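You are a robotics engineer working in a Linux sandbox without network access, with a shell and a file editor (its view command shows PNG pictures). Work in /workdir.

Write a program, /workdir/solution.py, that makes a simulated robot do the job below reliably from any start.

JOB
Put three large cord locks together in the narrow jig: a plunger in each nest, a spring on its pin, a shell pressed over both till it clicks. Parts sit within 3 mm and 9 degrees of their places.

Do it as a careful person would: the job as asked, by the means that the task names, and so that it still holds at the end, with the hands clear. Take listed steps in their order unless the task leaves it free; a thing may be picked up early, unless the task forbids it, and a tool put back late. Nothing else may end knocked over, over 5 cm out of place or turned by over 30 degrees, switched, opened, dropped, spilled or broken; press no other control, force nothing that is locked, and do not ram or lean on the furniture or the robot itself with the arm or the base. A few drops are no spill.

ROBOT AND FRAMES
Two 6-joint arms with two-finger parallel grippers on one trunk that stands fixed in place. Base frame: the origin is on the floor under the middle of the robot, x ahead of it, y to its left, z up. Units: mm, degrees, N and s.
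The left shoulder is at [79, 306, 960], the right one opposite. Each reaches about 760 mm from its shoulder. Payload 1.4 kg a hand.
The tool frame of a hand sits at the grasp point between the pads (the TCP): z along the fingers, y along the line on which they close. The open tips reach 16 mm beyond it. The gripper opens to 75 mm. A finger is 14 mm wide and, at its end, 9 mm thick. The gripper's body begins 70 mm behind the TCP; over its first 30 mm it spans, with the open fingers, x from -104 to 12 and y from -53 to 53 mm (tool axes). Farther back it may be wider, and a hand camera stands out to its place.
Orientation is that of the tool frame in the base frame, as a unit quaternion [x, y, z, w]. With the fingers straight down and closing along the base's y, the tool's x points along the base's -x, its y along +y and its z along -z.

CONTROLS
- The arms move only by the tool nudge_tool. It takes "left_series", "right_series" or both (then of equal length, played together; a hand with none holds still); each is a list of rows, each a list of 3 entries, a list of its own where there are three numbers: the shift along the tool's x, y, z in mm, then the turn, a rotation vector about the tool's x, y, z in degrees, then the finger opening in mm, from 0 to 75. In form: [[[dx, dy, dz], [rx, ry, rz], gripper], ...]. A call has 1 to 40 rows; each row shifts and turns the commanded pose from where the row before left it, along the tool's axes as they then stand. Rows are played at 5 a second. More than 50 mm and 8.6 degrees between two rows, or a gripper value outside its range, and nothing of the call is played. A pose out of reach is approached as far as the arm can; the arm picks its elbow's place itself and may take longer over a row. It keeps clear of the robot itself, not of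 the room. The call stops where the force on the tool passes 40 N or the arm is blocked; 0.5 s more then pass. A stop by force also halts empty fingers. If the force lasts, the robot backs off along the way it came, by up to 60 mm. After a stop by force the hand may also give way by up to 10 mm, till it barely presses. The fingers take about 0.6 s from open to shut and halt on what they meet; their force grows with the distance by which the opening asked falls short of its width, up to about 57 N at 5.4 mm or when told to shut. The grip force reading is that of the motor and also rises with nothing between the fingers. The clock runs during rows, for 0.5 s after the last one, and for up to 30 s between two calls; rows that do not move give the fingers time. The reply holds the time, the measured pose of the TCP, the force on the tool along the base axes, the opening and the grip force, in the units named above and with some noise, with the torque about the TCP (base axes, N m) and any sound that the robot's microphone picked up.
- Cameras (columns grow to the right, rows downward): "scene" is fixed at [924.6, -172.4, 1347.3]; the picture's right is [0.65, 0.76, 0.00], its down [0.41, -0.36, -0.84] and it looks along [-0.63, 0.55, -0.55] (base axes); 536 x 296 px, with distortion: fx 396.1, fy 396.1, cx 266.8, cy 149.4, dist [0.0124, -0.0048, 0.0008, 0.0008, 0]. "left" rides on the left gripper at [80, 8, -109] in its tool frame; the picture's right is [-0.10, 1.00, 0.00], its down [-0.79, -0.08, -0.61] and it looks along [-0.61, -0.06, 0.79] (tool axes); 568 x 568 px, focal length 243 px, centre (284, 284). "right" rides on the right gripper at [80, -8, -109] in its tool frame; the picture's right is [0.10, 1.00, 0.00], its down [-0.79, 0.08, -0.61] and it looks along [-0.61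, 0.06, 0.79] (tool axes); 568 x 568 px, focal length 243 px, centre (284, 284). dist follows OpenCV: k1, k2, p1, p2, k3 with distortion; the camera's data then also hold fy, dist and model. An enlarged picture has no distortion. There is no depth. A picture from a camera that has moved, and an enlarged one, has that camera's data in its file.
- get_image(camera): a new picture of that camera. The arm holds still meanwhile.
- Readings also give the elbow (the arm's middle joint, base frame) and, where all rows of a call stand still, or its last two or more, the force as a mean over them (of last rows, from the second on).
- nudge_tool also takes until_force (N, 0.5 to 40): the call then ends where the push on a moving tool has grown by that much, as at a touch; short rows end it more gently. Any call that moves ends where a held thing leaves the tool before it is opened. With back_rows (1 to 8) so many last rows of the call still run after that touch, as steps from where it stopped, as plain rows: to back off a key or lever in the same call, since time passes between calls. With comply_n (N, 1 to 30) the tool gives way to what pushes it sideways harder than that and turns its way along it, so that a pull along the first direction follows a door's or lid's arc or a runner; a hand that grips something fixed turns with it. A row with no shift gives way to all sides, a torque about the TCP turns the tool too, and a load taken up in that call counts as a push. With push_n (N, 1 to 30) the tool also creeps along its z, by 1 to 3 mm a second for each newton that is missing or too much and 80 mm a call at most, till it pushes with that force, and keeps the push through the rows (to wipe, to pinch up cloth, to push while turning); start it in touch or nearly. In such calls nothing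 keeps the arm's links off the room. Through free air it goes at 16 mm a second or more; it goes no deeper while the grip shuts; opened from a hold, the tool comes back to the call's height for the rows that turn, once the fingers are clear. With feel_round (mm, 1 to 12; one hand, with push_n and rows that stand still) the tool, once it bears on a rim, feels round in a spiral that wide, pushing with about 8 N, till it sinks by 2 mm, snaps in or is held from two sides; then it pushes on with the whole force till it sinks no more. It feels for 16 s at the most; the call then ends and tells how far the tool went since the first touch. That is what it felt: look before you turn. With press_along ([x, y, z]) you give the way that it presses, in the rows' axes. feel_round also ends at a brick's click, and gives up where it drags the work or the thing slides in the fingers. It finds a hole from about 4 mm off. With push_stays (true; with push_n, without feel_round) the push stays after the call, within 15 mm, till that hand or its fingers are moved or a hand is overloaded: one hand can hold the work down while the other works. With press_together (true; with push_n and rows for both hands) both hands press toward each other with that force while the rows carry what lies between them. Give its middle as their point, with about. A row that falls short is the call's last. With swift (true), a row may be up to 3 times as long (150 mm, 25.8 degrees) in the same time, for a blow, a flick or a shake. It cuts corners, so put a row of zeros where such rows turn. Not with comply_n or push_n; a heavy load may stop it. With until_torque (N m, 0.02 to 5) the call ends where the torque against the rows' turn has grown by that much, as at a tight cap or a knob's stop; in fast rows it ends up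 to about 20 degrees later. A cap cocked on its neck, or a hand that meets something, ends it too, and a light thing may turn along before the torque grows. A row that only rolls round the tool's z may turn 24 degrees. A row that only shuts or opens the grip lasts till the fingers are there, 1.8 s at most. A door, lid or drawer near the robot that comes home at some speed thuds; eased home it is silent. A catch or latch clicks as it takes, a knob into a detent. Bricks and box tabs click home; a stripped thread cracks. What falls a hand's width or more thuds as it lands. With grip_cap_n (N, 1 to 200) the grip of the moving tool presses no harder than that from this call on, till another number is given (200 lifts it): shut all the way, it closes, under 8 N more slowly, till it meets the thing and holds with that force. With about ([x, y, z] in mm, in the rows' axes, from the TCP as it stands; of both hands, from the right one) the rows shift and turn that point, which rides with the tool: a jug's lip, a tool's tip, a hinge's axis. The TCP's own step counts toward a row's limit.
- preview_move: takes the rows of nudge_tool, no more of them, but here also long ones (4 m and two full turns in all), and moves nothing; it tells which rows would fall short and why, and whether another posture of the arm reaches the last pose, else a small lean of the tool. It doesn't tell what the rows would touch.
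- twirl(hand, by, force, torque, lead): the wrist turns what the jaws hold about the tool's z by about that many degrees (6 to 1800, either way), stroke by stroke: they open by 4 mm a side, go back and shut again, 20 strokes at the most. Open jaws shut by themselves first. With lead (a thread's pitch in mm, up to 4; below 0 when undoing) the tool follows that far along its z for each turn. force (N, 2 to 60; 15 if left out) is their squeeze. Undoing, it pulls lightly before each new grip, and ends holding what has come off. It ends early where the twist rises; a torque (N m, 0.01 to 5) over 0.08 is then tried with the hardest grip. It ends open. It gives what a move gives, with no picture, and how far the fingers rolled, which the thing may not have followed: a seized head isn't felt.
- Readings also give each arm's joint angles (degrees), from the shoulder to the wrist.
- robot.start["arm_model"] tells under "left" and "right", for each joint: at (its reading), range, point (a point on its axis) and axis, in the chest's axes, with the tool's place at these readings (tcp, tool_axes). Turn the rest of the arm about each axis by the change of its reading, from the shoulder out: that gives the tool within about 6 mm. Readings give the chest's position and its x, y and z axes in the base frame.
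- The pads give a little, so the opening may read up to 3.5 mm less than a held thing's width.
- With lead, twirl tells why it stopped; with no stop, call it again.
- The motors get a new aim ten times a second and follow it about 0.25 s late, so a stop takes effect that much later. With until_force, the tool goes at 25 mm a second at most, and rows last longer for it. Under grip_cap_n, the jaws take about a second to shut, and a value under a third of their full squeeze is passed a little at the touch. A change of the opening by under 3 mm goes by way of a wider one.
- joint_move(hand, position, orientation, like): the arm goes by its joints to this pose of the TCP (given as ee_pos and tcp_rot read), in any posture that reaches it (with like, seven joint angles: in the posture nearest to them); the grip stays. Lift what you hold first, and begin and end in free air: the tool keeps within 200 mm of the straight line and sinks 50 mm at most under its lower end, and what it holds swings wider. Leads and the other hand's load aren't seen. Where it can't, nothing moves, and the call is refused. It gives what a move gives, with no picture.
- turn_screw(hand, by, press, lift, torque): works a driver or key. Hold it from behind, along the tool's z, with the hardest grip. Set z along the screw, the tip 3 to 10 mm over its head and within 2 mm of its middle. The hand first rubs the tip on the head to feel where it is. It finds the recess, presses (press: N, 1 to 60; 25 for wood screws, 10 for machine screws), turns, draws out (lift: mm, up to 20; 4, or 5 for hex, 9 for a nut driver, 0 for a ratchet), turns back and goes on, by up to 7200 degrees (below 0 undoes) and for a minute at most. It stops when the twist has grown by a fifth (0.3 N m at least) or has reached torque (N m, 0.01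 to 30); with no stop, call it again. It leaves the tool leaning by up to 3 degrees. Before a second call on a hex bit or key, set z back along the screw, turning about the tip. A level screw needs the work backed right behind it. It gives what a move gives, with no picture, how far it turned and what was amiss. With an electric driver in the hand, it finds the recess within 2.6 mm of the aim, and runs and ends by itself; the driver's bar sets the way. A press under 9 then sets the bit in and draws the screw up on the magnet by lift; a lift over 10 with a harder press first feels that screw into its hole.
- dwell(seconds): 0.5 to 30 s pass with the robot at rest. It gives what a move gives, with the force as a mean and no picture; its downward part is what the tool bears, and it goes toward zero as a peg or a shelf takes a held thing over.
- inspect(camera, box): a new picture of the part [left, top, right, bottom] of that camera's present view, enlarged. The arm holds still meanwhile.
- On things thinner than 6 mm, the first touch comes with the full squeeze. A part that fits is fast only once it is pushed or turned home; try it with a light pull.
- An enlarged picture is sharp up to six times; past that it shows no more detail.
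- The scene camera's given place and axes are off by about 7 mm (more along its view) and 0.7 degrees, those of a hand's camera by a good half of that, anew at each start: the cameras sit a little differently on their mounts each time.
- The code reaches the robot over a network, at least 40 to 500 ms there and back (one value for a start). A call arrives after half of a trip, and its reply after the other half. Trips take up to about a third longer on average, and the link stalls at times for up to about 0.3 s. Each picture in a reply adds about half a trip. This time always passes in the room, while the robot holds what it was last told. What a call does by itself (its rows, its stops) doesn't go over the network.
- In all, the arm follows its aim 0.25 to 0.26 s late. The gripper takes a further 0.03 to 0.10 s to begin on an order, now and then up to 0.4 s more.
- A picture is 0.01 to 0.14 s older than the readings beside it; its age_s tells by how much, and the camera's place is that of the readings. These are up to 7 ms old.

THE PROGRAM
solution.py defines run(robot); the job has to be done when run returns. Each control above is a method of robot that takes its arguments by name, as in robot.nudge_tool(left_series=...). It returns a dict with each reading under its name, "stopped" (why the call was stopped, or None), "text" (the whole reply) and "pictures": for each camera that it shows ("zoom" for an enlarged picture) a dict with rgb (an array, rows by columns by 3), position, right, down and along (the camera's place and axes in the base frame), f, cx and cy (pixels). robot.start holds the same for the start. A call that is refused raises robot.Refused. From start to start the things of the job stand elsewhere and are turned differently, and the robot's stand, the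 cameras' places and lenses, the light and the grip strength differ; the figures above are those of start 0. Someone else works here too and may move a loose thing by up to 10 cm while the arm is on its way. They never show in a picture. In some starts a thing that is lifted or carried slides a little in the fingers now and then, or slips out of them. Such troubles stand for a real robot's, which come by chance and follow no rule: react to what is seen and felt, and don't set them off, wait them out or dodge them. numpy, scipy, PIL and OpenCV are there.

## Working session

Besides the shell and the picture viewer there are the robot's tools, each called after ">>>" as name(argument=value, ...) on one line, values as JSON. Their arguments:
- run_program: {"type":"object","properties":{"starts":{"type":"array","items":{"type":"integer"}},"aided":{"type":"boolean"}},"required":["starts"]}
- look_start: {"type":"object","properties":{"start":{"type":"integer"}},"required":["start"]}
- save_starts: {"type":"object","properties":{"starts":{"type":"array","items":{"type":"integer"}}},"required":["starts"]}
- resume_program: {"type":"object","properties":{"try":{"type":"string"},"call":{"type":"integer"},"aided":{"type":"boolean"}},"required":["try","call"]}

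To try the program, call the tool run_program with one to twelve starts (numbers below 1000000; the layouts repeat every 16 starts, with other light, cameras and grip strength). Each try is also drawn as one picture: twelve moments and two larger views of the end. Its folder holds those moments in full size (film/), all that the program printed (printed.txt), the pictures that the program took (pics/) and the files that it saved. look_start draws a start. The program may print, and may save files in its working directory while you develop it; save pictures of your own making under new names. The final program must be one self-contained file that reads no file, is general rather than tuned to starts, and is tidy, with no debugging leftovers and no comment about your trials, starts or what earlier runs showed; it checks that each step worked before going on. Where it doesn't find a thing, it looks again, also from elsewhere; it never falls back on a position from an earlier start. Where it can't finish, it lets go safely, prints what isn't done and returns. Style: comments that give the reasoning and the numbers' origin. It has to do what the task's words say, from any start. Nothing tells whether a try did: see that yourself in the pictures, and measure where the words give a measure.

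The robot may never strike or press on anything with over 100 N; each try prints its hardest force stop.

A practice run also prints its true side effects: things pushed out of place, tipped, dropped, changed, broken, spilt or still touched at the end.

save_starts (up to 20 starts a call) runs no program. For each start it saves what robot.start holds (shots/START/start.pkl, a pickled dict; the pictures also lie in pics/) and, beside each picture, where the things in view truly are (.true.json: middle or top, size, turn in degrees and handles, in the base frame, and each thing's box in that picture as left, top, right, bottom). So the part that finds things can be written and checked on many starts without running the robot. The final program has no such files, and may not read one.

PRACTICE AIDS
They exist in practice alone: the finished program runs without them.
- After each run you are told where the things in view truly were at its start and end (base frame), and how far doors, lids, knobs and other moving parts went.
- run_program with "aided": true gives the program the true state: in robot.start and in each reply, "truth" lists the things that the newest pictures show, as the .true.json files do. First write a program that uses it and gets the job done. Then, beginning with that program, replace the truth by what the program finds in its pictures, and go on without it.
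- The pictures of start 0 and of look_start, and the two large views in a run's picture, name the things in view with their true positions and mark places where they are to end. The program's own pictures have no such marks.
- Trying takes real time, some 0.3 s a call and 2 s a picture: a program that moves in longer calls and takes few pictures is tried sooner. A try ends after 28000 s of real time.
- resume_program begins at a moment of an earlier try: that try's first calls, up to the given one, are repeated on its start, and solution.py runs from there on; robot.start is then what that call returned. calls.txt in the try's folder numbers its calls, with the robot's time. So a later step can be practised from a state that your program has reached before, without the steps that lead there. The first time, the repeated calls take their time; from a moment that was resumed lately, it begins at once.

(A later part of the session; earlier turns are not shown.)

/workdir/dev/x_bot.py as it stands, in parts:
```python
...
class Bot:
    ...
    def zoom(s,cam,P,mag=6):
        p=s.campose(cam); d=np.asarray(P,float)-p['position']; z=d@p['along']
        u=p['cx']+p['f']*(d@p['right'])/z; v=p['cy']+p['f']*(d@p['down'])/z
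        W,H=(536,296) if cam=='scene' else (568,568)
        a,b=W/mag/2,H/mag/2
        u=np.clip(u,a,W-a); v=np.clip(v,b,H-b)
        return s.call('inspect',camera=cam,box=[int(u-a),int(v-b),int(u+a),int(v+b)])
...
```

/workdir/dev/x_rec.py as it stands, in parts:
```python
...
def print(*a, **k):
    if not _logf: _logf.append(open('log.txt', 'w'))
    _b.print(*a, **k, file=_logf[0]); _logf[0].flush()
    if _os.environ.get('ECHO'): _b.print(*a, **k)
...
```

```bash
cd /workdir/dev; cat p8_find.py p90_plan.py
```

```text
# ----------------------------------------------------------------------------
# Finding the board and the jig.
# ----------------------------------------------------------------------------
def colours(rgb):
    """Soft masks: the green mat, the brown board and the dark grey of the jig."""
    r, g, b = (cv2.GaussianBlur(rgb.astype(np.float32), (0, 0), 0.7) + 5).transpose(2, 0, 1)
    light = (r + g + b) / 3
    green = np.clip(((g - r) / light - 0.10) / 0.12, 0, 1)
    brown = np.clip(((r - g) / light - 0.08) / 0.10, 0, 1) * np.clip(((g - b) / light + 0.02) / 0.08, 0, 1)
    grey = (np.clip((0.30 - (np.abs(g - r) + np.abs(g - b)) / light) / 0.12, 0, 1)
            * np.clip((170 - light) / 40, 0, 1))
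    return green, brown, grey


def slab_guesses(view, inner, outer, z, half, count):
    """Poses on the table of a rectangle, z high, that has the colour `inner` with `outer` round it."""
    cell, reach = 5.0, 130
    steps = np.arange(-reach, reach + 1) * cell
    guesses, scores = [], []
    size = (2 * np.round(np.array(half) / cell) + 1).astype(int)
    for yaw in np.arange(0, 180, 4) * DEG:
        # Squares round the middle of the arms' common reach, along the rectangle's own axes.
        points = apply(pose(rot(Z * yaw), [450, 0, z]), grid(steps, steps, [0.0])).reshape(len(steps), -1, 3)
        uv = view.project(points)
        a, b = (view.sample(m, uv) * view.inside(uv) for m in (inner, outer))
        within, around = ([cv2.boxFilter(m, -1, tuple(int(n) for n in s[::-1]), normalize=False) for m in (a, b)]
                          for s in (size, size + 6))
        rim = np.prod(size + 6) - np.prod(size)
        score = within[0] / np.prod(size) + (0.5 * (around[1] - within[1]) - (around[0] - within[0])) / rim
        for i, j in zip(*np.nonzero((score == cv2.dilate(score, np.ones((9, 9)))) & (score > 0.3))):
            guesses.append([*points[i, j, :2], yaw / DEG * 2])
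            scores.append(score[i, j])
    if not guesses:
        return []
    guesses = np.array(guesses)
    return [pose(rot(Z * guesses[k, 2] / 2 * DEG), [*guesses[k, :2], 0])
            for k in peaks(guesses, np.array(scores), 30, count)]


def on_level(T, shape, mm=15.0, deg=8.0):
    """A node that is free to slide and turn on the level where it stands."""
    return Node(T, shape, spread([mm, mm, 0.01], [0.01, 0.01, deg]))


def slide_fit(views, body, span, span_deg, others=()):
    """Search round a body's pose on its level with the cameras held still, then fit it."""
    probes = [p for p in (Probe(v, body, others, 2, 3.0) for v in views) if p.n >= 20]
    if not probes:
        return 0.0
    centre = body.T[:3, 3]
    step = max(1.5 / probes[0].view.scale(centre), span / 12)
    moves = grid(*[np.arange(-span, span + 0.1, step)] * 2, np.linspace(-span_deg, span_deg, 13) * DEG)
    R = Rotation.from_rotvec(moves[:, 2:] * Z).as_matrix().transpose(0, 2, 1)
    scores = 0
    for p in probes:
        pick = np.linspace(0, p.n - 1, 120).astype(int)
        scores = scores + p.view.match((p.points[pick] - centre) @ R + centre + (moves * [1, 1, 0])[:, None],
                                       p.directions[pick] @ R, max(1, round(0.7 * step * p.view.scale(centre))))
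    start, results = body.T, []
    pairs = [(p.view.frozen(), body) for p in probes]
    for k in peaks(moves * [1, 1, 100], scores, 2.5 * step, 3):
        body.reset(nudged(start, np.r_[moves[k, :2], 0, 0, 0, moves[k, 2]]), body.prior_cov)
        results.append((mean_support(fit(pairs, others, (2.5, 1.5, 1), 4.0)), body.local))
    support, T = max(results, key=lambda r: r[0])
    body.reset(T, body.prior_cov)
    return support


def find_leaflet(view, jig):
    """The leaflet stands somewhere behind the jig, facing it."""
    found = []
    for x, y in grid([-30, 30], [140, 200, 260]):
        leaflet = on_level(jig @ shift(x, y, 0), LEAFLET, 30, 15)
        found.append((slide_fit([view], leaflet, 36, 24), leaflet))
    return max(found, key=lambda f: f[0])


# ----------------------------------------------------------------------------
# Finding the parts.
# ----------------------------------------------------------------------------
class Part(Node):
    def __init__(self, kind, T, cov, parent=None):
        super().__init__(T, kind.shape, cov, parent)
        self.kind = kind
        self.nest = None                      # its number, once the part is in its place
        self.doubt = 0.0                      # a cost that lets other parts go first


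def lying_spread(kind, R, mm, deg):
    """How a resting part may differ from a guess: only an upright shell can rock, in its own plane."""
    cov = spread([mm, mm, 0.3], [0.5, 0.5, 0.01 if kind is SPRING and abs(R[2, 2]) > 0.5 else deg])
    if kind is SHELL and abs(R[2, 1]) < 0.5:
        cov[3:, 3:] += np.outer(R[:, 1], R[:, 1]) * (6 * DEG) ** 2
    return cov


def whiteness(view):
    """Soft mask of white plastic. The mat is low in red and the board in blue."""
    if 'white' not in view.fields:
        level = cv2.GaussianBlur(view.rgb[..., ::2].min(2).astype(np.float32), (0, 0), 1)
        mat = colours(view.rgb)[0] > 0.5
        usual = np.median(level[mat]) if mat.mean() > 0.03 else 70
        view.fields['white'] = np.clip((level - 1.15 * usual - 15) / 30, 0, 1)
    return view.fields['white']


def coverage(view, part, mask, others):
    """The mean of a mask over the part's visible bulk, and in a band round its outline."""
    points = apply(part.T, part.shape.corners[:, None] * np.array([0.45, 0.8])[:, None]).reshape(-1, 3)
    points = points[view.inside(view.project(points)) & ~view.blocked(points, others, part)]
    if len(points) < 12:
        return 0.0, 0.0
    hull = cv2.convexHull(view.project(apply(part.T, part.shape.corners)).astype(np.float32))[:, 0]
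    band = hull + unit(hull - hull.mean(0)) * 3 * view.scale(part.T[:3, 3])
    return tuple(float(view.sample(mask, p[None]).mean()) for p in (view.project(points), band))


def judge(view, part, others):
    """How well a view bears a part out: as a share, and as mm of edge seen beyond what chance gives.

    The share is None if the view shows too little of the part.
    """
    probe = part.shape.probe(view, part, others, 4, 3.0)
    if probe.n < max(0.3 * probe.whole, 10) or not view.inside(view.project(apply(part.T, part.shape.corners))).all():
        return None, 0.0
    scale = view.scale(part.T[:3, 3])
    if part.kind is SPRING:
        inside, around = coverage(view, part, probe.view.tone[..., 0] / 100, others)
        share = probe.support() * np.clip((inside - around) / 0.45, 0, 1)
    else:
        share = probe.support(max(1.0, 0.17 * scale)) * min(coverage(view, part, whiteness(view), others)[0] / 0.2, 1)
    return share, (share - 0.55) * probe.n * max(3.0 / scale, 0.25)


def guess_poses(view, pixel, kind):
    """Slide a kind's outline round a pixel in all its resting poses: the best (score, turn, pixel)."""
    eye, spot = view.cam.T[:3, 3], view.on_level(pixel, TABLE + 12)
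    reach = max(0.8 * kind.half.max(), 9) * view.scale(spot)
    step = max(reach / 13, 1.5)
    shifts, guesses = grid(*[np.arange(-reach, reach, step)] * 2), []
    for rest, span in kind.rests:
        yaws, scores, middles = np.arange(0, span, 12 * DEG), [], []
        for yaw in yaws:
            T = pose(rot(Z * yaw) @ rest, spot)
            points, directions, _ = kind.shape.samples(apply(inv(T), eye), kind.half.max() / 6)
            points = apply(T, points)
            uv = view.project(points)
            across = unit(view.project(points + directions @ T[:3, :3].T) - uv)[:, ::-1] * [1, -1]
            seen = view.wires(T) if kind is SPRING else view
            score = seen.agreement(uv + shifts[:, None], across, max(round(0.7 * step), 1))
            scores.append(score.max())
            middles.append(pixel + shifts[score.argmax()])
        guesses += [(scores[k], rot(Z * yaws[k]) @ rest, middles[k])
                    for k in peaks(yaws[:, None], np.array(scores), 30 * DEG, 4 if span > 4 else 2)]
    return [g for g in guesses if g[0] > 0.65 * max(g[0] for g in guesses)]


def identify(views, pixel, kinds, levels, others):
    """The part of these kinds that best explains the views round a pixel of the first, or None.

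    levels(point, margin) gives the heights of the surfaces that a part may stand on near a point.
    """
    view, best, most = views[0], None, -5.0
    spot = view.on_level(pixel, TABLE + 12)
    blurs = np.array([1.2, 0.7, 0.4]) * np.clip(view.scale(spot), 2.5, 4)
    guesses = [(kind, *guess) for kind in kinds for guess in guess_poses(view, pixel, kind)]
    for kind, score, R, middle in guesses:
        for level in levels(spot, 18) if score > 0.5 * max(g[1] for g in guesses) else ():
            T = pose(R, view.on_level(middle, level + kind.height(R)))
            if level not in levels(T[:3, 3], 3):
                continue
            part = Part(kind, T, lying_spread(kind, R, 3, 10))
            pairs = [(v, part) for v in views]
            restore = remember(n for n in free_nodes(pairs) if n is not part)
            fit(pairs, others, blurs, 3.0)
            shares, lengths = zip(*(judge(v, part, others) for v in views))
            restore()
            # Most parts stand upright: it takes 6 mm more of edge to believe otherwise.
            evidence = sum(lengths) - 6 * (R[2, 2] < 0.5)
            if (shares[0] or 0) > 0.66 and evidence > most:
                best, most, part.doubt = part, evidence, 12 * max(0.9 - shares[0], 0)
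                part.share = shares
    return best


def find_parts(view, allowed, levels, known, furniture):
    """The parts in a view beside the known ones. allowed(points) tells where on the table they may be."""
    view, found = view.frozen(), []
    scale = view.scale(view.on_level(view.size / 2, TABLE))
    white = cv2.morphologyEx(whiteness(view), cv2.MORPH_OPEN, round_kernel(2 * scale))
    wiry = view.ripple(round_kernel(0.9 * scale)) * (1 - cv2.dilate(white, round_kernel(1.5 * scale)))
    for mask, size, kinds in ((white, 4, (PLUNGER, SHELL)), (wiry, 2, (SPRING,))):
        mask = cv2.GaussianBlur(mask, (0, 0), size * scale)
        pixels = np.argwhere(mask[::3, ::3] > 0.3)[:, ::-1] * 3
        spots = view.on_level(pixels, TABLE + 1)
        keep = allowed(spots)
        keep[keep] = ~view.blocked(spots[keep])
        pixels = pixels[keep]

        def unexplained(part):
            hull = cv2.convexHull(view.project(apply(part.T, part.shape.corners)).astype(np.float32))
            return np.array([cv2.pointPolygonTest(hull, p, True) < -2.5 * scale for p in pixels.tolist()], bool)

        for part in (*known, *found):
            pixels = pixels[unexplained(part)]
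        for _ in range(30):
            if not len(pixels):
                break
            pixel = pixels[mask[pixels[:, 1], pixels[:, 0]].argmax()]
            part = identify([view], pixel, kinds, levels, [*furniture, *known, *found])
            pixels = pixels[np.linalg.norm(pixels - pixel, axis=1) > 3.5 * size * scale]
            # What is mostly hidden behind another part may only have borrowed that one's edges.
            if part and allowed(part.T[None, :3, 3])[0] and not any(
                    p.shape.hides(apply(inv(p.T) @ part.T, part.shape.corners), apply(inv(p.T), view.cam.T[:3, 3]),
                                  1.0).mean() > 0.5 or norm(part.T[:3, 3] - p.T[:3, 3]) < 7 for p in (*known, *found)):
                found.append(part)
                pixels = pixels[unexplained(part)]
            elif DEBUG: DEBUG.append(pixel)
    return found

DEBUG = []

# ----------------------------------------------------------------------------
# Choosing grasps.
# ----------------------------------------------------------------------------
PLAY = 3.0                                    # between each open finger and the part, at the least
REGRASP = 4.0                                 # the cost of setting a part down on the way
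BARE_HAND = hand_shape(10)


@functools.cache
def grasps(kind):
    """All the ways to hold a kind: the tool's poses in the part's frame, the widths, and costs."""
    found, thin = [], X if kind is SPRING else Y
    for axis, aim, cost in kind.grips:
        for turn in np.arange(0, 360, 3) * DEG:
            along = rot(axis * turn) @ (X if axis[2] else Z)
            R = np.c_[np.cross(axis, along), axis, along]
            width = 2 * kind.half @ np.abs(axis)
            found.append((pose(R, aim - along * (FINGER_TIP - kind.bite)), width, cost))
            # A part that lies flat is taken with a corner of the pads, which just touches the table.
            down = thin * np.sign(along @ thin)
            if along @ down > 0.5 and abs(axis @ thin) < 0.5:
                corner = np.array([np.clip(40 * R[:, 0] @ down, -5.5, 5.5), 0, FINGER_TIP])
                lowest = max(down @ R @ [side, 0, FINGER_TIP] for side in (-5.6, 5.6))
                depth = kind.half @ np.abs(thin) - 0.1
                origin = aim - R @ (corner * [0.5, 0, 1] - 0.8 * depth * Z)
                found.append((pose(R, origin + down * (depth - lowest - origin @ down)), width, cost + 0.6))
    return tuple(np.array(column) for column in zip(*found))


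def ramp(value, free, worst, cost):
    """No cost at `free`, growing to `cost` at `worst`, and not allowed beyond."""
    share = np.maximum((value - free) / (worst - free), 0)
    return np.where(share > 1, np.inf, cost * share ** 2)


def grasp_costs(arm, kind, T, space, eye):
    """For each grasp of a part at T: what it costs this arm, and the best tool pose for it."""
    keys, widths, plain = grasps(kind)
    tools = (T @ kind.twins)[:, None] @ keys
    costs = (ramp(np.abs(tools[..., 2, 1]), 0.12, 0.6, 20) + ramp(tools[..., 2, 2], -0.75, -0.3, 2) + plain)
    if kind is SPRING:
        costs[(T @ kind.twins)[:, 2, 2] < -0.5] = np.inf
    # A typical posture tells how the readings will be off there.
    out = unit((T[:3, 3] - arm.chain.points[0]) * [1, 1, 0])
    typical = arm.chain.inverse(pose(np.c_[-out, np.cross(Z, out), -Z] @ rot(-0.4 * Y), T[:3, 3]))[0]
    offset = arm.error.predict(typical, arm.travel + 100)[0]
    live = np.nonzero(costs < np.inf)
    for rise in (40, 0):
        read = tools[live]
        read[:, :3, :3] = rot(-offset[3:]) @ read[:, :3, :3]
        read[:, :3, 3] += rise * Z - offset[:3]
        q, room = arm.chain.inverse(read)
        # With the elbow bent by less than 30 degrees the force reading runs wild.
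        costs[live] += ramp(room / DEG, 15, 3, 1.5) + ramp(q[:, 2] / DEG, 50, 30, 1.5)
        keep = costs[live] < np.inf
        live, q = tuple(i[keep] for i in live), q[keep]
    if len(q):
        tool = tools[live]
        extra = ramp(space.links(arm.chain, q), 30, 5, 3)
        for width in np.unique(widths[live[1]]):
            same = widths[live[1]] == width
            floor, rest = space.hand(tool[same], hand_balls(width, PLAY))
            extra[same] += ramp(floor, 1.5, -0.4, 0.7) + ramp(rest, 7, 0.5, 4)
        # The hand's camera sees best from 55 degrees off the plumb line. The scene camera should
        # see the fingertips too, and from another side.
        sight = tool[:, :3, :3] @ unit([80, 0, -125])
        toward = unit(eye - T[:3, 3])
        extra += ((np.arccos(sight[:, 2]) / DEG - 52) / 35) ** 2 + 6 * np.maximum(sight @ toward - 0.75, 0)
        eyes = ((eye - tool[:, :3, 3])[:, None] @ tool[:, :3, :3])[:, 0]
        bones = arm.chain.skeleton(q)[:, 1:] - T[:3, 3]
        bones = np.concatenate([bones, (bones[:, 1:] + bones[:, :-1]) / 2], 1)
        extra += 2.0 * (BARE_HAND.hides(eyes, np.array([0, 0, FINGER_TIP + 4]), 1.0)
                        | (np.linalg.norm(np.cross(bones, toward), axis=2).min(1) < 60))
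        costs[live] += extra
    twin = costs.argmin(0)
    return costs.min(0), tools[twin, np.arange(len(keys))]


class Transfer:
    """One carry: who takes which part how, and where to."""

    def __init__(self, cost, arm, part, key, target, final):
        self.cost, self.arm, self.part, self.key, self.target, self.final = cost, arm, part, key, target, final


class Planner:
    """Plans how to bring a part to a seat, if need be by way of one or two free spots on the mat."""

    def __init__(self, bench, kind, nest):
        self.bench, self.kind, self.seat = bench, kind, bench.seat(kind, nest)
        self.last = self.costs(self.seat @ shift(kind.drop * Z), bench.space(nest=nest))

    def costs(self, T, space):
        eye = self.bench.scene.node.T[:3, 3]
        return np.concatenate([grasp_costs(arm, self.kind, T, space, eye)[0] for arm in self.bench.arms])

    def detours(self):
        """The stops, what each grasp costs at each, and what is left to do from each."""
        space, stops, table = self.bench.space(), [], []
        for spot in self.bench.free_spots():
            for rest, span in self.kind.rests:
                for yaw in np.arange(0, span, 22.5 * DEG):
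                    stops.append(pose(rot(Z * yaw) @ rest, spot + Z * self.kind.height(rest)))
                    table.append(self.costs(stops[-1], space) + (rest[2, 2] < 0.5))
        table = np.array(table).reshape(-1, len(self.last))
        left = (table + self.last).min(1) + REGRASP
        holding = (table + left[:, None]).min(0, initial=np.inf)
        return stops, table, np.minimum(left, (table + holding).min(1) + REGRASP)

    def first_transfer(self, parts):
        best, count = None, len(grasps(self.kind)[0])
        firsts = [self.costs(part.T, self.bench.space(without=[part])) + part.doubt for part in parts]
        for direct in (True, False):
            if not direct and best and best.cost < 2 * REGRASP + self.last.min():
                break
            stops, table, left = ([self.seat], self.last[None], np.zeros(1)) if direct else self.detours
            for part, first in zip(parts, firsts):
                total = first + table + left[:, None]
                if total.min(initial=np.inf) < (best.cost if best else np.inf):
                    stop, key = np.unravel_index(total.argmin(), total.shape)
                    best = Transfer(total.min(), self.bench.arms[key // count], part, key % count, stops[stop], direct)
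        return best
```

```bash
cd /workdir/dev; cat p91_bench.py p92_job.py
```

```text
# ----------------------------------------------------------------------------
# The robot's picture of its work place. All poses are reckoned from the jig's.
# ----------------------------------------------------------------------------
class Unfinished(Exception):
    """The job cannot go on."""


class Mishap(Exception):
    """A step has not worked: look again and try anew."""


class Bench:
    def __init__(self, robot):
        self.arms = [Arm(robot, hand) for hand in ('left', 'right')]
        self.scene = Camera(robot, 'scene', Node(View(robot.start['pictures']['scene']).read))
        self.blockers = [Node(np.eye(4), block(*b)) for b in (CROSS_BAR, MAST)]
        self.blockers += [n for arm in self.arms for n in (arm.body, arm.limbs)]
        for camera in (self.scene, *(arm.camera for arm in self.arms)):
            camera.blockers = camera.whole.blockers = self.blockers
        self.jig = self.board = self.leaflet = None
        self.parts = []

    def survey(self):
        for arm in self.arms:
            arm.calibrate()
            arm.follow(joint_line(arm.chain, arm.q, PARKED[arm.hand], 35))
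        whole = self.scene.look()
        if not self.find_jig(self.scene, whole):
            raise Unfinished('the jig was not found')
        self.blockers += [Node(self.jig.T, block(*SIDEBOARD)), Node(self.jig.T @ NEXT_LEAFLET, LEAFLET)]
        self.anchor()
        support, self.leaflet = find_leaflet(whole, self.jig.T)
        print('leaflet', round(support, 2), showgap(inv(self.jig.T) @ self.leaflet.T, np.eye(4)))
        self.blockers.append(self.leaflet)
        self.search(lambda: all(len(self.loose(kind)) >= 3 for kind in KINDS), 4)

    def find_jig(self, camera, whole):
        """The brown board stands out best. The jig is about 138 mm behind it."""
        green, brown, _ = colours(whole.rgb)
        for guess in slab_guesses(whole, brown, green, TABLE + BOARD_TOP, (110, 64), 3):
            view, found = camera.look(guess[:3, 3] + TABLE * Z, 170), []
            for turn in HALF_TURN:
                board = on_level(shift(0, 0, TABLE) @ guess @ pose(turn), BOARD)
                support = slide_fit([view], board, 30, 8)
                jig = on_level(board.T @ shift(0, 138, 0), JIG_PLAIN)
                found.append((support + slide_fit([view], jig, 45, 10, [board]), board, jig))
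            support, self.board, self.jig = max(found, key=lambda f: f[0])
            if support > 1.3:
                return True
        return False

    def anchor(self):
        """Settle the scene camera, the jig and the board together; from then on they are given."""
        cam, jig, board = self.scene.node, self.jig, self.board
        cam.reset(cam.local, spread(8, 0.8))
        jig.shape = JIG
        views = [self.scene.look(T[:3, 3], 70) for T in (jig.T, board.T)]
        pairs = [(v, b) for v in views for b in (board, jig)]
        fit(pairs, blurs=(4, 3, 2, 1))
        jig.reset(jig.local, None)
        fit(pairs, blurs=(2, 1))
        for node in (cam, board):
            node.reset(node.local, None)

    # --- What is where ------------------------------------------------------
    @property
    def things(self):
        return [self.jig, self.board, *self.parts]

    def loose(self, kind):
        return [p for p in self.parts if p.kind is kind and p.nest is None]

    def seated(self, kind, nest):
        return next((p for p in self.parts if p.kind is kind and p.nest == nest), None)

    def seat(self, kind, nest):
        """Where a part belongs: the spring and the shell go by the plunger, which has a little play."""
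        plunger = None if kind is PLUNGER else self.seated(PLUNGER, nest)
        if plunger:
            return plunger.T @ shift(0, 0, kind.seat - PLUNGER.seat)
        return self.jig.T @ shift((nest - 1) * NEST_PITCH, 0, kind.seat)

    def levels(self, point, margin):
        """The heights of the surfaces that lie within a margin of being under a point."""
        found, covered = [], False
        for thing, half, top in ((self.board, (110, 64), BOARD_TOP), (self.jig, (105, 26), NEST_FLOOR)):
            beyond = (np.abs(apply(inv(thing.T), point)[:2]) - half).max()
            found += [TABLE + top] * bool(beyond < margin)
            covered |= beyond < -margin
        return found + [TABLE] * (not covered)

    def allowed(self, points):
        """Where on the table a part of this job may lie."""
        return ((outside(prism(self.jig.T, *WORK, (0, 99)), points) < 0)
                & (outside(leaflet_prism(self.leaflet.T, 8), points * [1, 1, 0] + TABLE * Z) > 0))

    def space(self, without=(), nest=None):
        """The obstacles. Fingertips may come as close to the parts in `nest` as to the jig."""
        J, B = self.jig.T, self.board.T
        parts = [p for p in self.parts if p not in without]
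        floors = [prism(J, *MAT, (0, 0)), prism(B, (-110, 110), (-64, 64), (0, BOARD_TOP)),
                  prism(J, (-105, 105), (-26, 26), (0, NEST_FLOOR)), prism(J, (-128, 128), (-12, 12), (0, 6))]
        floors += [prism(J, (x - 19.7, x + 19.7), (-7.2, 7.2), (0, NEST_RIM)) for x in NEST_PITCH * np.arange(-1, 2)]
        floors += [prism_round(p) for p in parts if nest is not None and p.nest == nest]
        others = [prism_round(p) for p in parts if nest is None or p.nest != nest]
        others += [prism(B, *holder) for holder in BOARD_HOLDERS]
        # What was not measured closely gets a margin.
        others += [leaflet_prism(self.leaflet.T, 12), leaflet_prism(J @ NEXT_LEAFLET, 12), prism(J, *SIDEBOARD, 15),
                   prism(J, *NEXT_PLACE, 5), prism(np.eye(4), *CROSS_BAR, 10)]
        return Space(floors, others)

    def spots(self, step, inset):
        return apply(self.jig.T, grid(*[np.arange(low + inset, high - inset, step) for low, high in WORK], [1.0]))

    def free_spots(self):
        """A dozen places on the mat, well apart, where a part can be set down in the scene camera's sight."""
        spots = self.spots(15, 50)
        room = self.space().gaps(spots)[:, 1:].min(1)
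        seen = self.scene.whole.inside(self.scene.whole.project(spots), 12) & ~hidden(
            spots, self.scene.node.T[:3, 3], [self.jig, self.board, *self.blockers[:2], *self.blockers[6:]])
        merit = np.minimum(room, 90) - 30 * ~seen - 0.05 * np.linalg.norm(spots - self.jig.T[:3, 3], axis=1)
        spots, merit = spots[room > 33], merit[room > 33]
        return [spots[k] - Z for k in peaks(spots, merit, 70, 12)]

    # --- Looking ------------------------------------------------------------
    def travel(self, arm, q, held=None):
        """Go to joint readings, with the other arm out of the way."""
        for other in self.arms:
            if other is not arm and np.abs(other.q - PARKED[other.hand]).max() > 5 * DEG:
                self.drive(other, PARKED[other.hand])
        self.drive(arm, q, held)

    def drive(self, arm, q, held=None):
        path = route(arm, q, self.space(), held)
        if path is None:
            raise Mishap('no clear way')
        if arm.follow(path) or norm(gap(arm.chain.forward(q), arm.read)[:3]) > 20:
            raise Mishap('the arm did not get there: ' + arm.heard)

    def vantage(self, target, arms, merit=lambda eye: 0.0):
        """Bring a hand's camera to where it looks down on a point past its fingers, and fix its pose."""
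        options, space = [], self.space()
        for arm in arms:
            toward = heading(arm.chain.points[0] - target)
            views = grid([230, 290, 370, 470, 580], [28, 40, 52], [-70, -45, -20, 0, 20, 45, 70])
            tools = []
            for far, slant, side in views:
                R = rot(Z * (toward + side * DEG)) @ rot(Y * slant * DEG)
                tool = R @ rot(X * np.pi) @ rot(Y * 12 * DEG)
                tools.append(pose(tool, target + far * R[:, 2] - tool @ arm.given_mount[:3, 3]))
            q, room = arm.chain.inverse(np.array(tools))
            clear = np.minimum(space.hand(np.array(tools), hand_balls(60), 40).min(0), space.links(arm.chain, q))
            for k in np.nonzero((room > 6 * DEG) & (q[:, 2] > 40 * DEG) & (clear > 35))[0]:
                eye = apply(tools[k], arm.given_mount[:3, 3])
                options.append((merit(eye) - views[k] @ [1 / 300, 0, 0] - abs(views[k, 2]) / 400
                                - 0.2 * (not arm.error.places), arm, q[k]))
        if not options:
            raise Mishap('no place to look from')
        _, arm, q = max(options, key=lambda o: o[0])
        self.travel(arm, q)
        self.fix(arm)
        return arm

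    def fix(self, arm):
        """Find the hand's true pose from a whole picture of the jig and the board."""
        view = arm.look()
        restore = remember([arm.tool])
        # Before the first fix the readings may be 6 degrees off, later under 2.
        support = register(view, arm.tool, [self.jig, self.board], 2 if arm.error.places else 7, self.parts,
                           1 if arm.error.places else 3)
        print('  fix', arm.hand, round(support, 2), showgap(arm.tool.T, arm.tool.prior))
        if support < 0.72:
            restore()
        arm.sync()
        return support >= 0.72

    def introduce(self, arm):
        """An arm does no fine work before its readings have been checked against the jig."""
        for x in (0, 80, -80):
            if not arm.error.places:
                self.vantage(apply(self.jig.T, [x, -70, 0]), [arm])
        if not arm.error.places:
            raise Mishap('the hand did not find the jig')

    def note(self, view):
        found = find_parts(view, self.allowed, self.levels, self.parts, [self.jig, self.board])
        for p in found:
            print('  found', p.kind.name, apply(inv(self.jig.T), p.T[:3, 3]).round(1), p.T[:3, 3].round(), 'up', p.T[2, :3].round(1), np.round(p.share, 2))
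        self.parts += found

    def search(self, enough, tries):
        """Look for loose parts with the scene camera, then with the hands where that one cannot see."""
        spots = self.spots(10, 0)
        spots = spots[self.allowed(spots)]
        spots[:, 2] = [self.levels(s, 0)[0] + 4 for s in spots]

        def shown(view):
            return view.inside(view.project(spots)) & ~view.blocked(spots, self.things)

        seen = shown(self.scene.whole)
        self.note(self.scene.scan(np.r_[spots[seen], spots[seen] + 30 * Z], 3.0))
        # A spring is easily missed against the jig and the board, and most parts lie near them.
        nearness = np.exp(-(np.linalg.norm(spots - apply(self.jig.T, [0, -60, 0]), axis=1) / 220) ** 2)
        chance = nearness * np.where(seen, 0.04 + 0.2 * (self.space().gaps(spots)[:, 1:3].min(1) < 20), 1)
        close = np.linalg.norm(spots[:, None] - spots[None, ::3], axis=2) < 100
        for _ in range(tries):
            if enough():
                return
            k = (chance @ close).argmax()
            near = close[:, k]
            try:
                arm = self.vantage(spots[::3][k], self.arms, lambda eye: 3 * np.average(
                    ~hidden(spots[near], eye, [*self.things, self.leaflet]), weights=chance[near]))
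                if not arm.error.places:
                    self.introduce(arm)
                    continue
                whole = arm.camera.whole
                view = arm.camera.scan(spots[near & whole.inside(whole.project(spots))], 3.2)
                self.note(view)
                chance[shown(view)] *= 0.15
            except Mishap as trouble:
                print('  search:', trouble)
            chance[near] *= 0.4


# ----------------------------------------------------------------------------
# Taking and placing.
# ----------------------------------------------------------------------------
def miss(goal, actual, point=(0, 0, 0)):
    """How far a point (mm) and the turn (degrees) are off, in the goal's axes."""
    D = inv(goal) @ actual
    return np.r_[apply(D, point) - point, rotvec(D[:3, :3]) / DEG]


def nearest_twin(kind, T, like):
    twins = T @ kind.twins
    return twins[(twins[:, :3, :3] * like[:3, :3]).sum((1, 2)).argmax()]


# Where a part pauses on its way down: mm over its place, and how far its lower end may be off there
# (x, y, z in mm, then degrees). The limits are about half of what the chamfers take up.
STAGES = {
    PLUNGER: [(10.0, (1.0, 0.7, 1.3, 2.0, 2.5, 2.0))],
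    SPRING: [(12.3, (0.7, 0.7, 1.5, 4.0, 5.0, 180))],
    SHELL: [(26.0, (2.0, 0.6, 1.3, 2.0, 3.0, 2.0)), (17.0, (1.0, 0.6, 1.3, 2.0, 2.5, 1.5))],
}


class Job:
    def __init__(self, robot):
        self.bench = Bench(robot)
        self.arm = self.held = None

    def watch(self, bodies, seek=2.0):
        """Look with the hand's camera and the scene camera, and fit the hand and these bodies anew."""
        bench, arm = self.bench, self.arm
        middle = np.mean([apply(arm.tool.T, FINGER_TIP * Z)] + [b.T[:3, 3] for b in bodies], 0)
        own, scene = arm.look(middle, 45), bench.scene.look(middle, 40)
        for body in bodies:
            if body is self.held:
                # It may slide and turn between the pads, but hardly any other way.
                body.loosen([0.4, 0.03, 0.4], [0.1, 1.5, 0.1])
            else:
                body.loosen([0.15, 0.15, 0.03], [0.3, 0.3, 0.01 if body.kind is SPRING else 0.5])
        sights = [(own, bench.jig, seek), (own, bench.board, seek), (scene, arm.body, seek)]
        sights += [(view, body, seek) for body in bodies for view in (scene, own)]
        result = observe(sights, bench.things)
        print('    watch', self.bench.scene.robot.n, ' '.join('-' if r is None else f'{r:.2f}' for r in result), '| tool', showgap(arm.tool.T, arm.tool.prior),
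              *[f'| {b.kind.name} {showgap(b.local, b.prior)}' for b in bodies])
        shot(self.bench.scene.robot.n, [own, scene], [bench.jig, bench.board, arm.body, *bodies])
        return {body: max((r for r in result[3 + 2 * k:5 + 2 * k] if r is not None), default=None)
                for k, body in enumerate(bodies)}

    def settle(self, goal, error, limits, bodies, tries=6):
        """Move to goal(), look and correct, till error() is within the limits."""
        arm = self.arm
        for k in range(tries):
            far = norm(gap(goal(), arm.tool.T)[:3])
            if arm.descend(goal()):
                raise Mishap('the hand was stopped: ' + arm.heard)
            seen = self.watch(bodies)
            print('   miss', error().round(1), 'was', round(far, 1), 'F', arm.reply[arm.hand + '_ft_force'])
            if 0 in seen.values():
                raise Mishap('a part is not where it should be')
            # The joints' slack is of the order of the limits, so these widen a little with each try.
            if (np.abs(error()) < np.array(limits) * (1 + 0.12 * k)).all():
                return
        raise Mishap('the hand did not settle')

    def confirm(self, part):
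        """Identify a part anew, from close by and from two sides. Returns it, or None if it is not there."""
        bench, arm = self.bench, self.arm
        bench.fix(arm)
        own, scene = arm.look(part.T[:3, 3], 55), bench.scene.look(part.T[:3, 3], 40)
        bench.parts.remove(part)
        observe([(own, bench.jig, 2), (own, bench.board, 2), (scene, arm.body, 3)], bench.things)
        arm.sync()
        kinds = [SPRING] if part.kind is SPRING else [PLUNGER, SHELL]
        found = identify([own, scene], own.project(part.T[:3, 3]), kinds, bench.levels, bench.things)
        if found is None:
            shot(bench.scene.robot.n, [own, scene], [bench.jig, bench.board, arm.body, part])
            bench.note(own)
            return None
        bench.parts.append(found)
        observe([(own, found, 0), (scene, found, 0)], bench.things)
        print('  confirm', bench.scene.robot.n, found.kind.name, found.share, showgap(nearest_twin(found.kind, found.T, part.T), part.T))
        shot(bench.scene.robot.n, [own, scene], [bench.jig, bench.board, arm.body, found])
        return found

    def grasp_pose(self, move):
        costs, tools = grasp_costs(move.arm, move.part.kind, move.part.T, self.bench.space(without=[move.part]),
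                                   self.bench.scene.node.T[:3, 3])
        return costs[move.key], tools[move.key]

    def pick(self, move):
        """Take the part. Returns False if it turns out to lie otherwise than the plan has it."""
        bench, arm, part, kind = self.bench, move.arm, move.part, move.part.kind
        self.arm, width = arm, grasps(kind)[1][move.key]
        bench.introduce(arm)
        cost, tool = self.grasp_pose(move)
        lowest = apply(tool, finger_shape(width).corners)[:, 2].min()
        over = apply(part.T, kind.shape.corners)[:, 2].max() - lowest
        arm.opening = width + 12
        bench.travel(arm, arm.joints(shift(0, 0, over + 22) @ tool))
        move.part = self.confirm(part)
        if move.part is None or move.part.kind is not kind:
            return False
        change = miss(part.T, nearest_twin(kind, move.part.T, part.T))
        part, (now, tool) = move.part, self.grasp_pose(move)
        if norm(change[:3]) > 8 or norm(change[3:]) > 15 or not now < cost + 2:
            return False
        key, space = inv(part.T) @ tool, bench.space(without=[part])
        play = max(p for p in (PLAY, 4.5, 6.0)
                   if p == PLAY or space.hand(tool[None], hand_balls(width, p))[1, 0] > 4)
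        arm.opening = width + 2 * play
        slack = 1.0 if kind is SPRING else 1.5
        for height, limits in ((over + 3, (2.5, play - 2, 2.5, 4, 5, 4)), (0, (slack, 1.3, slack, 3, 4, 3))):
            def goal():
                return shift(0, 0, height) @ part.T @ key
            self.settle(goal, lambda: miss(goal(), arm.tool.T, 12 * Z), limits, [part])
        before = inv(arm.tool.T) @ part.T
        arm.grip(width - kind.squeeze, 3)
        print('  grip', arm.width, arm.reply[arm.hand + '_grip_force'])
        if not width - kind.squeeze + 0.8 < arm.width < width + 1.5:
            raise Mishap('the grip is not as wide as the part')
        # The pads centre the part and square it up.
        axis = key[:3, 1]
        held = pose(swing(before[:3, :3] @ axis, Y) @ before[:3, :3], before[:3, 3] * [1, 0, 1])
        part.parent, self.held = arm.tool, part
        part.reset(held, spread([1.0, 0.2, 1.0], [1.0, 3.0, 1.0]))
        if arm.rise(over + 12):
            raise Mishap('the lift was stopped: ' + arm.heard)
        if not self.watch([part], 3)[part]:
            raise Mishap('the part is not in the hand')
        return True

    def place(self, target, nest):
        """Bring the held part down on a free spot (nest is None) or into its place, and let go."""
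        bench, arm, part, kind = self.bench, self.arm, self.held, self.held.kind
        below = [p for p in bench.parts if nest is not None and p.nest == nest]
        stages = STAGES[kind] if nest is not None else [(4.0, (6, 6, 1.5, 2.5, 2.5, 180))]
        twin = inv(target) @ self.best_twin(target, nest)

        def seat():
            return (target if nest is None else bench.seat(kind, nest)) @ twin

        def goal():
            return shift(0, 0, height) @ seat() @ inv(part.local)

        def error():
            # In level axes, at the part's lower end.
            level = pose(seat()[:3, :3] @ twin[:3, :3].T if nest is not None else None, seat()[:3, 3] + height * Z)
            return miss(level, part.T @ inv(seat()) @ shift(0, 0, -height) @ level, -kind.height(seat()[:3, :3]) * Z)

        height = stages[0][0] + 14
        bench.travel(arm, arm.joints(goal()), part)
        bench.fix(arm)
        self.watch([*below, part], 4)
        for height, limits in stages:
            self.settle(goal, error, limits, [*below, part])
        if nest is not None and kind is SHELL:
            self.press(nest, below)
        else:
            height = kind.drop - 0.5 if nest is not None else -0.5
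            self.settle(goal, error, (2.5, 2.5, 2.0, 9, 9, 180), [*below, part], 2)
        self.let_go()
        part.nest = nest
        self.watch([*below, part], 3)
        if nest is not None:
            print('  seated', miss(bench.seat(kind, nest), nearest_twin(kind, part.T, bench.seat(kind, nest))).round(1))

    def best_twin(self, target, nest):
        """Of the target's twins, the one that the hand reaches best with the part as it holds it."""
        kind, key = self.held.kind, self.key
        space = self.bench.space(without=[self.held], nest=nest)
        raised = shift(0, 0, kind.drop if nest is not None else 0)
        costs, tools = grasp_costs(self.arm, kind, raised @ target, space, self.bench.scene.node.T[:3, 3])
        return nearest_twin(kind, target, tools[key] @ self.held.local)

    def press(self, nest, below):
        arm = self.arm
        arm.grip(0, 3)
        for k in range(14):
            q = arm.chain.inverse(shift(0, 0, -2.5) @ arm.chain.forward(arm.rest))[0]
            stopped = arm.follow(arm.line(arm.rest, q, 1.3), np.zeros((9, 3)))
            self.watch([below[0], self.held])
            print('   press', k, miss(below[0].T, nearest_twin(SHELL, self.held.T, below[0].T)).round(1), arm.reply[arm.hand + '_ft_force'], arm.heard.split('\n')[0][:150], [l for l in arm.heard.split('\n') if 'ound' in l or 'lick' in l])
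            if stopped or 'lick' in arm.heard:
                print(arm.heard)
                break
        arm.follow(arm.line(arm.rest, arm.q, 2.5), np.zeros((90, 3)))

    def let_go(self):
        arm, part = self.arm, self.held
        arm.grip(arm.width + 10, 3)
        T = part.T
        part.parent, self.held = None, None
        part.reset(T, spread([1, 1, 2], 3))
        lowest = apply(arm.tool.T, finger_shape(arm.width).corners)[:, 2].min()
        arm.rise(apply(T, part.shape.corners)[:, 2].max() - lowest + 14)

    def step(self, kind, nest):
        bench = self.bench
        for _ in range(8):
            if not bench.loose(kind):
                bench.search(lambda: bench.loose(kind), 6)
            t0 = _time.process_time()
            move = Planner(bench, kind, nest).first_transfer(bench.loose(kind))
            if move is None:
                raise Unfinished(f'no way was found to bring a {kind.name} to nest {nest + 1}')
            print(f'{kind.name} {nest}: t={bench.scene.robot.t:.0f} call {bench.scene.robot.n} {move.arm.hand} cost {move.cost:.1f} final {move.final} from', move.part.T[:3, 3].round(), 'axis', grasps(kind)[0][move.key][:3, 1], 'along', grasps(kind)[0][move.key][:3, 2], f'cpu {_time.process_time() - t0:.1f}')
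            self.key = move.key
            if self.pick(move):
                self.place(move.target, nest if move.final else None)
                if move.final:
                    return
```

```bash
cd /workdir/dev; cat x_rec.py x_exp.py e8.py mk.sh lg.sh ws.py; cat env.py
```

```text
# ---- development only: record and replay -----------------------------------
import pickle as _pk, os as _os, time as _time, traceback as _tb
class Rec:
    """Records all calls. With `old`, the first `upto` replies come from that log."""
    def __init__(s, robot, old=None, upto=None):
        s.r = robot; s.n = 0; s.old = []; s.live = robot is not None
        if old:
            f = open(old, 'rb'); s.start = _pk.load(f)
            try:
                while upto is None or len(s.old) < upto: s.old.append(_pk.load(f))
            except EOFError: pass
        else: s.start = robot.start
        s.Refused = robot.Refused if robot is not None else type('Refused', (Exception,), {})
        if s.live: s.f = open('rec.pkl', 'wb'); _pk.dump(dict(s.start), s.f)
        s.t = 0
    def __getattr__(s, name):
        def call(**k):
            if s.n < len(s.old):
                nm, ko, r = s.old[s.n]
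                if nm != name or k.get('camera') != ko.get('camera') or set(k) != set(ko): raise SystemExit(f'replay diverged at {s.n + 1}: {name} {list(k)} {k.get("camera")} vs {nm} {list(ko)} {ko.get("camera")}')
                k = ko
            elif not s.live: raise SystemExit('end of log')
            else: r = dict(getattr(s.r, name)(**k))
            s.n += 1; s.t = r.get('time', s.t); s.last = (name, k, r)
            if s.live: _pk.dump((name, k, r), s.f); s.f.flush()
            return r
        return call
def showgap(A, B):
    d = gap(A, B); return f'{d[:3].round(1)} {(d[3:] / DEG).round(1)}'
def draw(view, bodies, up=1, gamma=0.7, step=5, crop=None):
    im = (255 * (view.rgb / 255.) ** gamma).astype(np.uint8); im = cv2.resize(im, None, fx=up, fy=up, interpolation=cv2.INTER_CUBIC)
    for b in bodies:
        p = b.shape.probe(view, b, bodies, 4, step)
        if not p.n: continue
        s = p.pull(np.zeros(p.n), 1.0)[1]
        for (u, v), k in zip(getattr(p, 'marks', p.uv), np.resize(s, len(getattr(p, 'marks', p.uv)))):
            cv2.circle(im, (int(round(((u + .5) * up - .5) * 8)), int(round(((v + .5) * up - .5) * 8))), 6, (255, 255, 0) if k > .5 else (255, 0, 0), -1, cv2.LINE_AA, 3)
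    if crop is not None: im = im[crop[1] * up:crop[3] * up, crop[0] * up:crop[2] * up]
    return im
np.set_printoptions(precision=2, suppress=True, linewidth=220)
import builtins as _b
_logf = []
def print(*a, **k):
    if not _logf: _logf.append(open('log.txt', 'w'))
    _b.print(*a, **k, file=_logf[0]); _logf[0].flush()
    if _os.environ.get('ECHO'): _b.print(*a, **k)
def shot(n, views, bodies):
    ims = [draw(v, bodies, step=6) for v in views]; h = max(i.shape[0] for i in ims)
    ims = [cv2.resize(i[:, 120:416] if i.shape[0] < 400 else i, (h, h), interpolation=cv2.INTER_CUBIC) for i in ims]
    im = np.hstack(ims); cv2.putText(im, str(n), (4, 22), 0, .8, (255, 0, 255), 2)
    cv2.imwrite(f'w{n:04d}.jpg', im[..., ::-1])
def down(yaw,tilt=0,side=0):
    c,s=np.cos(yaw*DEG),np.sin(yaw*DEG)
    x=np.array([c,s,0]); z=np.array([0,0,-1.]); y=np.cross(z,x)
    return np.c_[x,y,z]@rot([0,tilt*DEG,0])@rot([side*DEG,0,0])
def jgo(a,T,**k):
    q=a.joints(T); n=int(max(abs(q-a.q).max()/DEG/6,norm(gap(T,a.tool.T)[:3])/35))+1
    s=a.follow([a.q+(q-a.q)*(i+1)/n for i in range(n)],**k)
    if s: print('STOP',s)
def up(a,z=830):
    T=a.tool.T.copy()
    if T[2,3]<z-5: T[2,3]=z; a.go(T,20,rest=0)
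def over(a,T,z=830):
    up(a,z); H=T.copy(); H[2,3]=max(z,T[2,3]); jgo(a,H,rest=0); a.go(T,15)
def calibrate(a,R):
    v0=View(R.start['pictures'][a.hand],a.camera.node); f0=Node(np.eye(4),finger_shape(R.start[a.hand+'_width']),parent=a.tool)
    a.camera.node.reset(a.given_mount,spread(4,.5))
    p=fit([(v0,f0)],blurs=(6,4,2,1),step=3,seek=10)
    a.opening=14.; a.grip(14,4); v=a.look(apply(a.tool.T,[0,0,0]),36); f=Node(np.eye(4),finger_shape(a.width),parent=a.tool); v.blockers=[]
    p=fit([(v,f),(v0,f0)],blurs=(4,2,1,1),step=3,seek=3); print(a.hand,'mount',showgap(a.camera.node.local,a.given_mount),[round(x.support(),2) for x in p],np.sqrt(np.diag(a.camera.node.cov))*[1,1,1,57,57,57])
    a.camera.node.reset(a.camera.node.local,None); a.tool.reset(a.tool.prior,a.tool.prior_cov)
def save(name,views,bodies):
    cv2.imwrite(name+'.png',np.hstack([draw(v,bodies) for v in views])[...,::-1])
def run(robot,old=None):
    R=Rec(robot,old); job=Job(R)
    try:
        job.bench.survey()
        for kind in KINDS: job.step(kind,0)
    except (Mishap,Unfinished) as e: print('END',repr(e))
    except Exception: print(_tb.format_exc())
#!/bin/bash
# usage: mk.sh eN.py  -> experiment build ; mk.sh -> final build
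cd /workdir/dev
if [ -n "$1" ]; then cat p[0-9]*_*.py x_rec.py x_exp.py "$@" > ../solution.py; else cat p[0-9]*_*.py > ../solution.py; fi
python -m py_compile ../solution.py
#!/bin/bash
# usage: lg.sh 019_start0  -> compact log
grep -v "^  found\|^leaflet" /workdir/runs/$1*/log.txt | sed 's/np.float64//g; s/\[ /[/g; s/  */ /g; s/-0\. /0 /g; s/-0\.\]/0]/g; s/0\. /0 /g; s/0\.\]/0]/g' | cut -c1-${2:-170}
import sys,glob,cv2,numpy as np
run=glob.glob(f'/workdir/runs/{sys.argv[1]}*')[0]; fs=sorted(glob.glob(run+'/w*.jpg'))
want=[int(x) for x in sys.argv[2:]]
if len(want)==1 and want[0]<0: fs=fs[want[0]:]
else: fs=[f for f in fs if int(f[-8:-4]) in want]
ims=[cv2.resize(cv2.imread(f),(760,380),interpolation=cv2.INTER_AREA) for f in fs]
if len(ims)%2: ims.append(ims[0]*0)
cv2.imwrite('/workdir/pics/m.png',np.vstack([np.hstack(ims[i:i+2]) for i in range(0,len(ims),2)]))
import glob as _g
for _f in sorted(_g.glob('/workdir/dev/p[0-9]*_*.py'))+['/workdir/dev/tools.py']:
    exec(compile(open(_f).read(),_f,'exec'))
```

```bash
cd /workdir; ls start0/pics pics | head -80; ls runs/019_start0 | head -30; cat runs/019_start0/printed.txt | head -40; ls shots/0 shots/0/pics; cat shots/0/pics/*scene*.true.json | head -c 3500
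```

```text
pics:
all_scene.png
m.png
m0.png
m1.png
m2.png
m8.png

start0/pics:
000_left.json
000_left.png
000_right.json
000_right.png
000_scene.json
000_scene.png
calls.txt
film
film.png
log.txt
pics
printed.txt
rec.pkl
solution.py
w0030.jpg
w0033.jpg
w0036.jpg
w0040.jpg
w0044.jpg
w0047.jpg
w0050.jpg
w0053.jpg
w0057.jpg
w0061.jpg
w0064.jpg
w0067.jpg
w0070.jpg
w0074.jpg
w0078.jpg
w0081.jpg
w0084.jpg
w0087.jpg
w0091.jpg
w0095.jpg
w0099.jpg
w0102.jpg
shots/0:
pics
start.pkl

shots/0/pics:
000_left.json
000_left.png
000_left.true.json
000_right.json
000_right.png
000_right.true.json
000_scene.json
000_scene.png
000_scene.true.json
{"time_s": 0.0, "things": [{"name": "large lock plunger", "centre": [222.0, 362.0, 752.0], "size": [31.0, 6.0, 24.0], "yaw": -124.0, "tilt": 0, "foot_top_z": [740.0, 764.0], "box": [237, 149, 249, 158]}, {"name": "large lock plunger", "centre": [480.0, 336.0, 761.0], "size": [31.0, 6.0, 24.0], "yaw": -63.0, "tilt": 0, "foot_top_z": [749.0, 773.0], "box": [303, 196, 309, 211]}, {"name": "large lock plunger", "centre": [681.0, 369.0, 752.0], "size": [31.0, 6.0, 24.0], "yaw": 119.0, "tilt": 0, "foot_top_z": [740.0, 764.0], "box": [389, 242, 395, 259]}, {"name": "large lock shell", "centre": [612.0, 408.0, 754.0], "size": [42.0, 13.0, 28.0], "yaw": -77.0, "tilt": 7, "foot_top_z": [738.0, 770.0], "box": [369, 212, 382, 230]}, {"name": "large lock shell", "centre": [380.0, 417.0, 754.0], "size": [42.0, 13.0, 28.0], "yaw": 70.0, "tilt": 7, "foot_top_z": [738.0, 770.0], "box": [291, 165, 308, 176]}, {"name": "large lock shell", "centre": [412.0, 207.0, 754.0], "size": [42.0, 13.0, 28.0], "yaw": 105.0, "tilt": 7, "foot_top_z": [738.0, 770.0], "box": [234, 206, 249, 224]}, {"name": "lock parts board", "centre": [462.0, 328.0, 756.0], "size": [220.0, 128.0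, 32.0], "yaw": 0.0, "tilt": 0, "foot_top_z": [740.0, 771.0], "box": [246, 171, 354, 249]}, {"name": "leaflet", "centre": [455.0, 608.0, 873.0], "size": [420.0, 193.0, 265.0], "yaw": -2.0, "tilt": 0, "foot_top_z": [740.0, 1005.0], "box": [290, 38, 490, 217]}, {"name": "buckle socket half", "centre": [113.0, 328.0, 746.0], "size": [47.0, 12.0, 51.0], "yaw": 2.0, "tilt": 90, "foot_top_z": [740.0, 752.0], "box": [198, 137, 222, 152]}, {"name": "buckle prong half", "centre": [115.0, 234.0, 746.0], "size": [39.0, 12.0, 56.0], "yaw": -8.0, "tilt": 90, "foot_top_z": [740.0, 752.0], "box": [169, 149, 193, 164]}]}
```

View /workdir/start0/pics/000_scene.png

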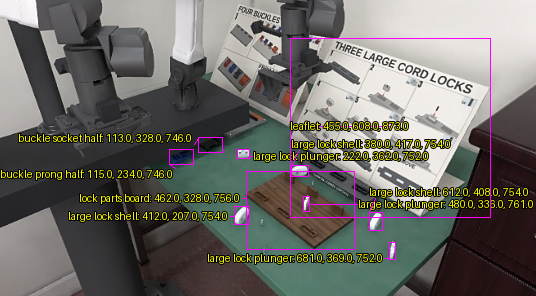

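```bash
cd /workdir; ls runs/002_start0/pics | head -50; cat runs/002_start0/calls.txt | head -40; cat runs/019_start0/printed.txt; tail -5 runs/019_start0/calls.txt | cut -c1-600
```

```text
000_left.json
000_left.png
000_right.json
000_right.png
000_scene.json
000_scene.png
001_zoom.json
001_zoom.png
002_zoom.json
002_zoom.png
003_zoom.json
003_zoom.png
004_zoom.json
004_zoom.png
005_zoom.json
005_zoom.png
006_zoom.json
006_zoom.png
007_zoom.json
007_zoom.png
008_zoom.json
008_zoom.png
009_zoom.json
009_zoom.png
010_zoom.json
010_zoom.png
1 0.1 s inspect
2 0.3 s inspect
3 0.4 s inspect
4 0.5 s inspect
5 0.7 s inspect
6 0.8 s inspect
7 0.9 s inspect
8 1.1 s inspect
9 1.2 s inspect
10 1.3 s inspect
172 256.6 s nudge_tool
173 259.0 s nudge_tool
174 262.1 s nudge_tool
175 262.2 s inspect
176 262.3 s inspect
```

```bash
cd /workdir; python -c "
import cv2,glob,numpy as np
fs=sorted(glob.glob('runs/002_start0/pics/*zoom.png'))
ims=[cv2.imread(f) for f in fs]
print([i.shape for i in ims])
ims=[cv2.resize(i,(536,296)) for i in ims]
while len(ims)%3: ims.append(ims[0]*0)
cv2.imwrite('pics/m.png',np.vstack([np.hstack(ims[i:i+3]) for i in range(0,len(ims),3)]))
"
```

```text
[(294, 536, 3), (294, 536, 3), (294, 536, 3), (294, 536, 3), (294, 536, 3), (294, 536, 3), (294, 536, 3), (294, 536, 3), (294, 536, 3), (568, 568, 3)]
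```

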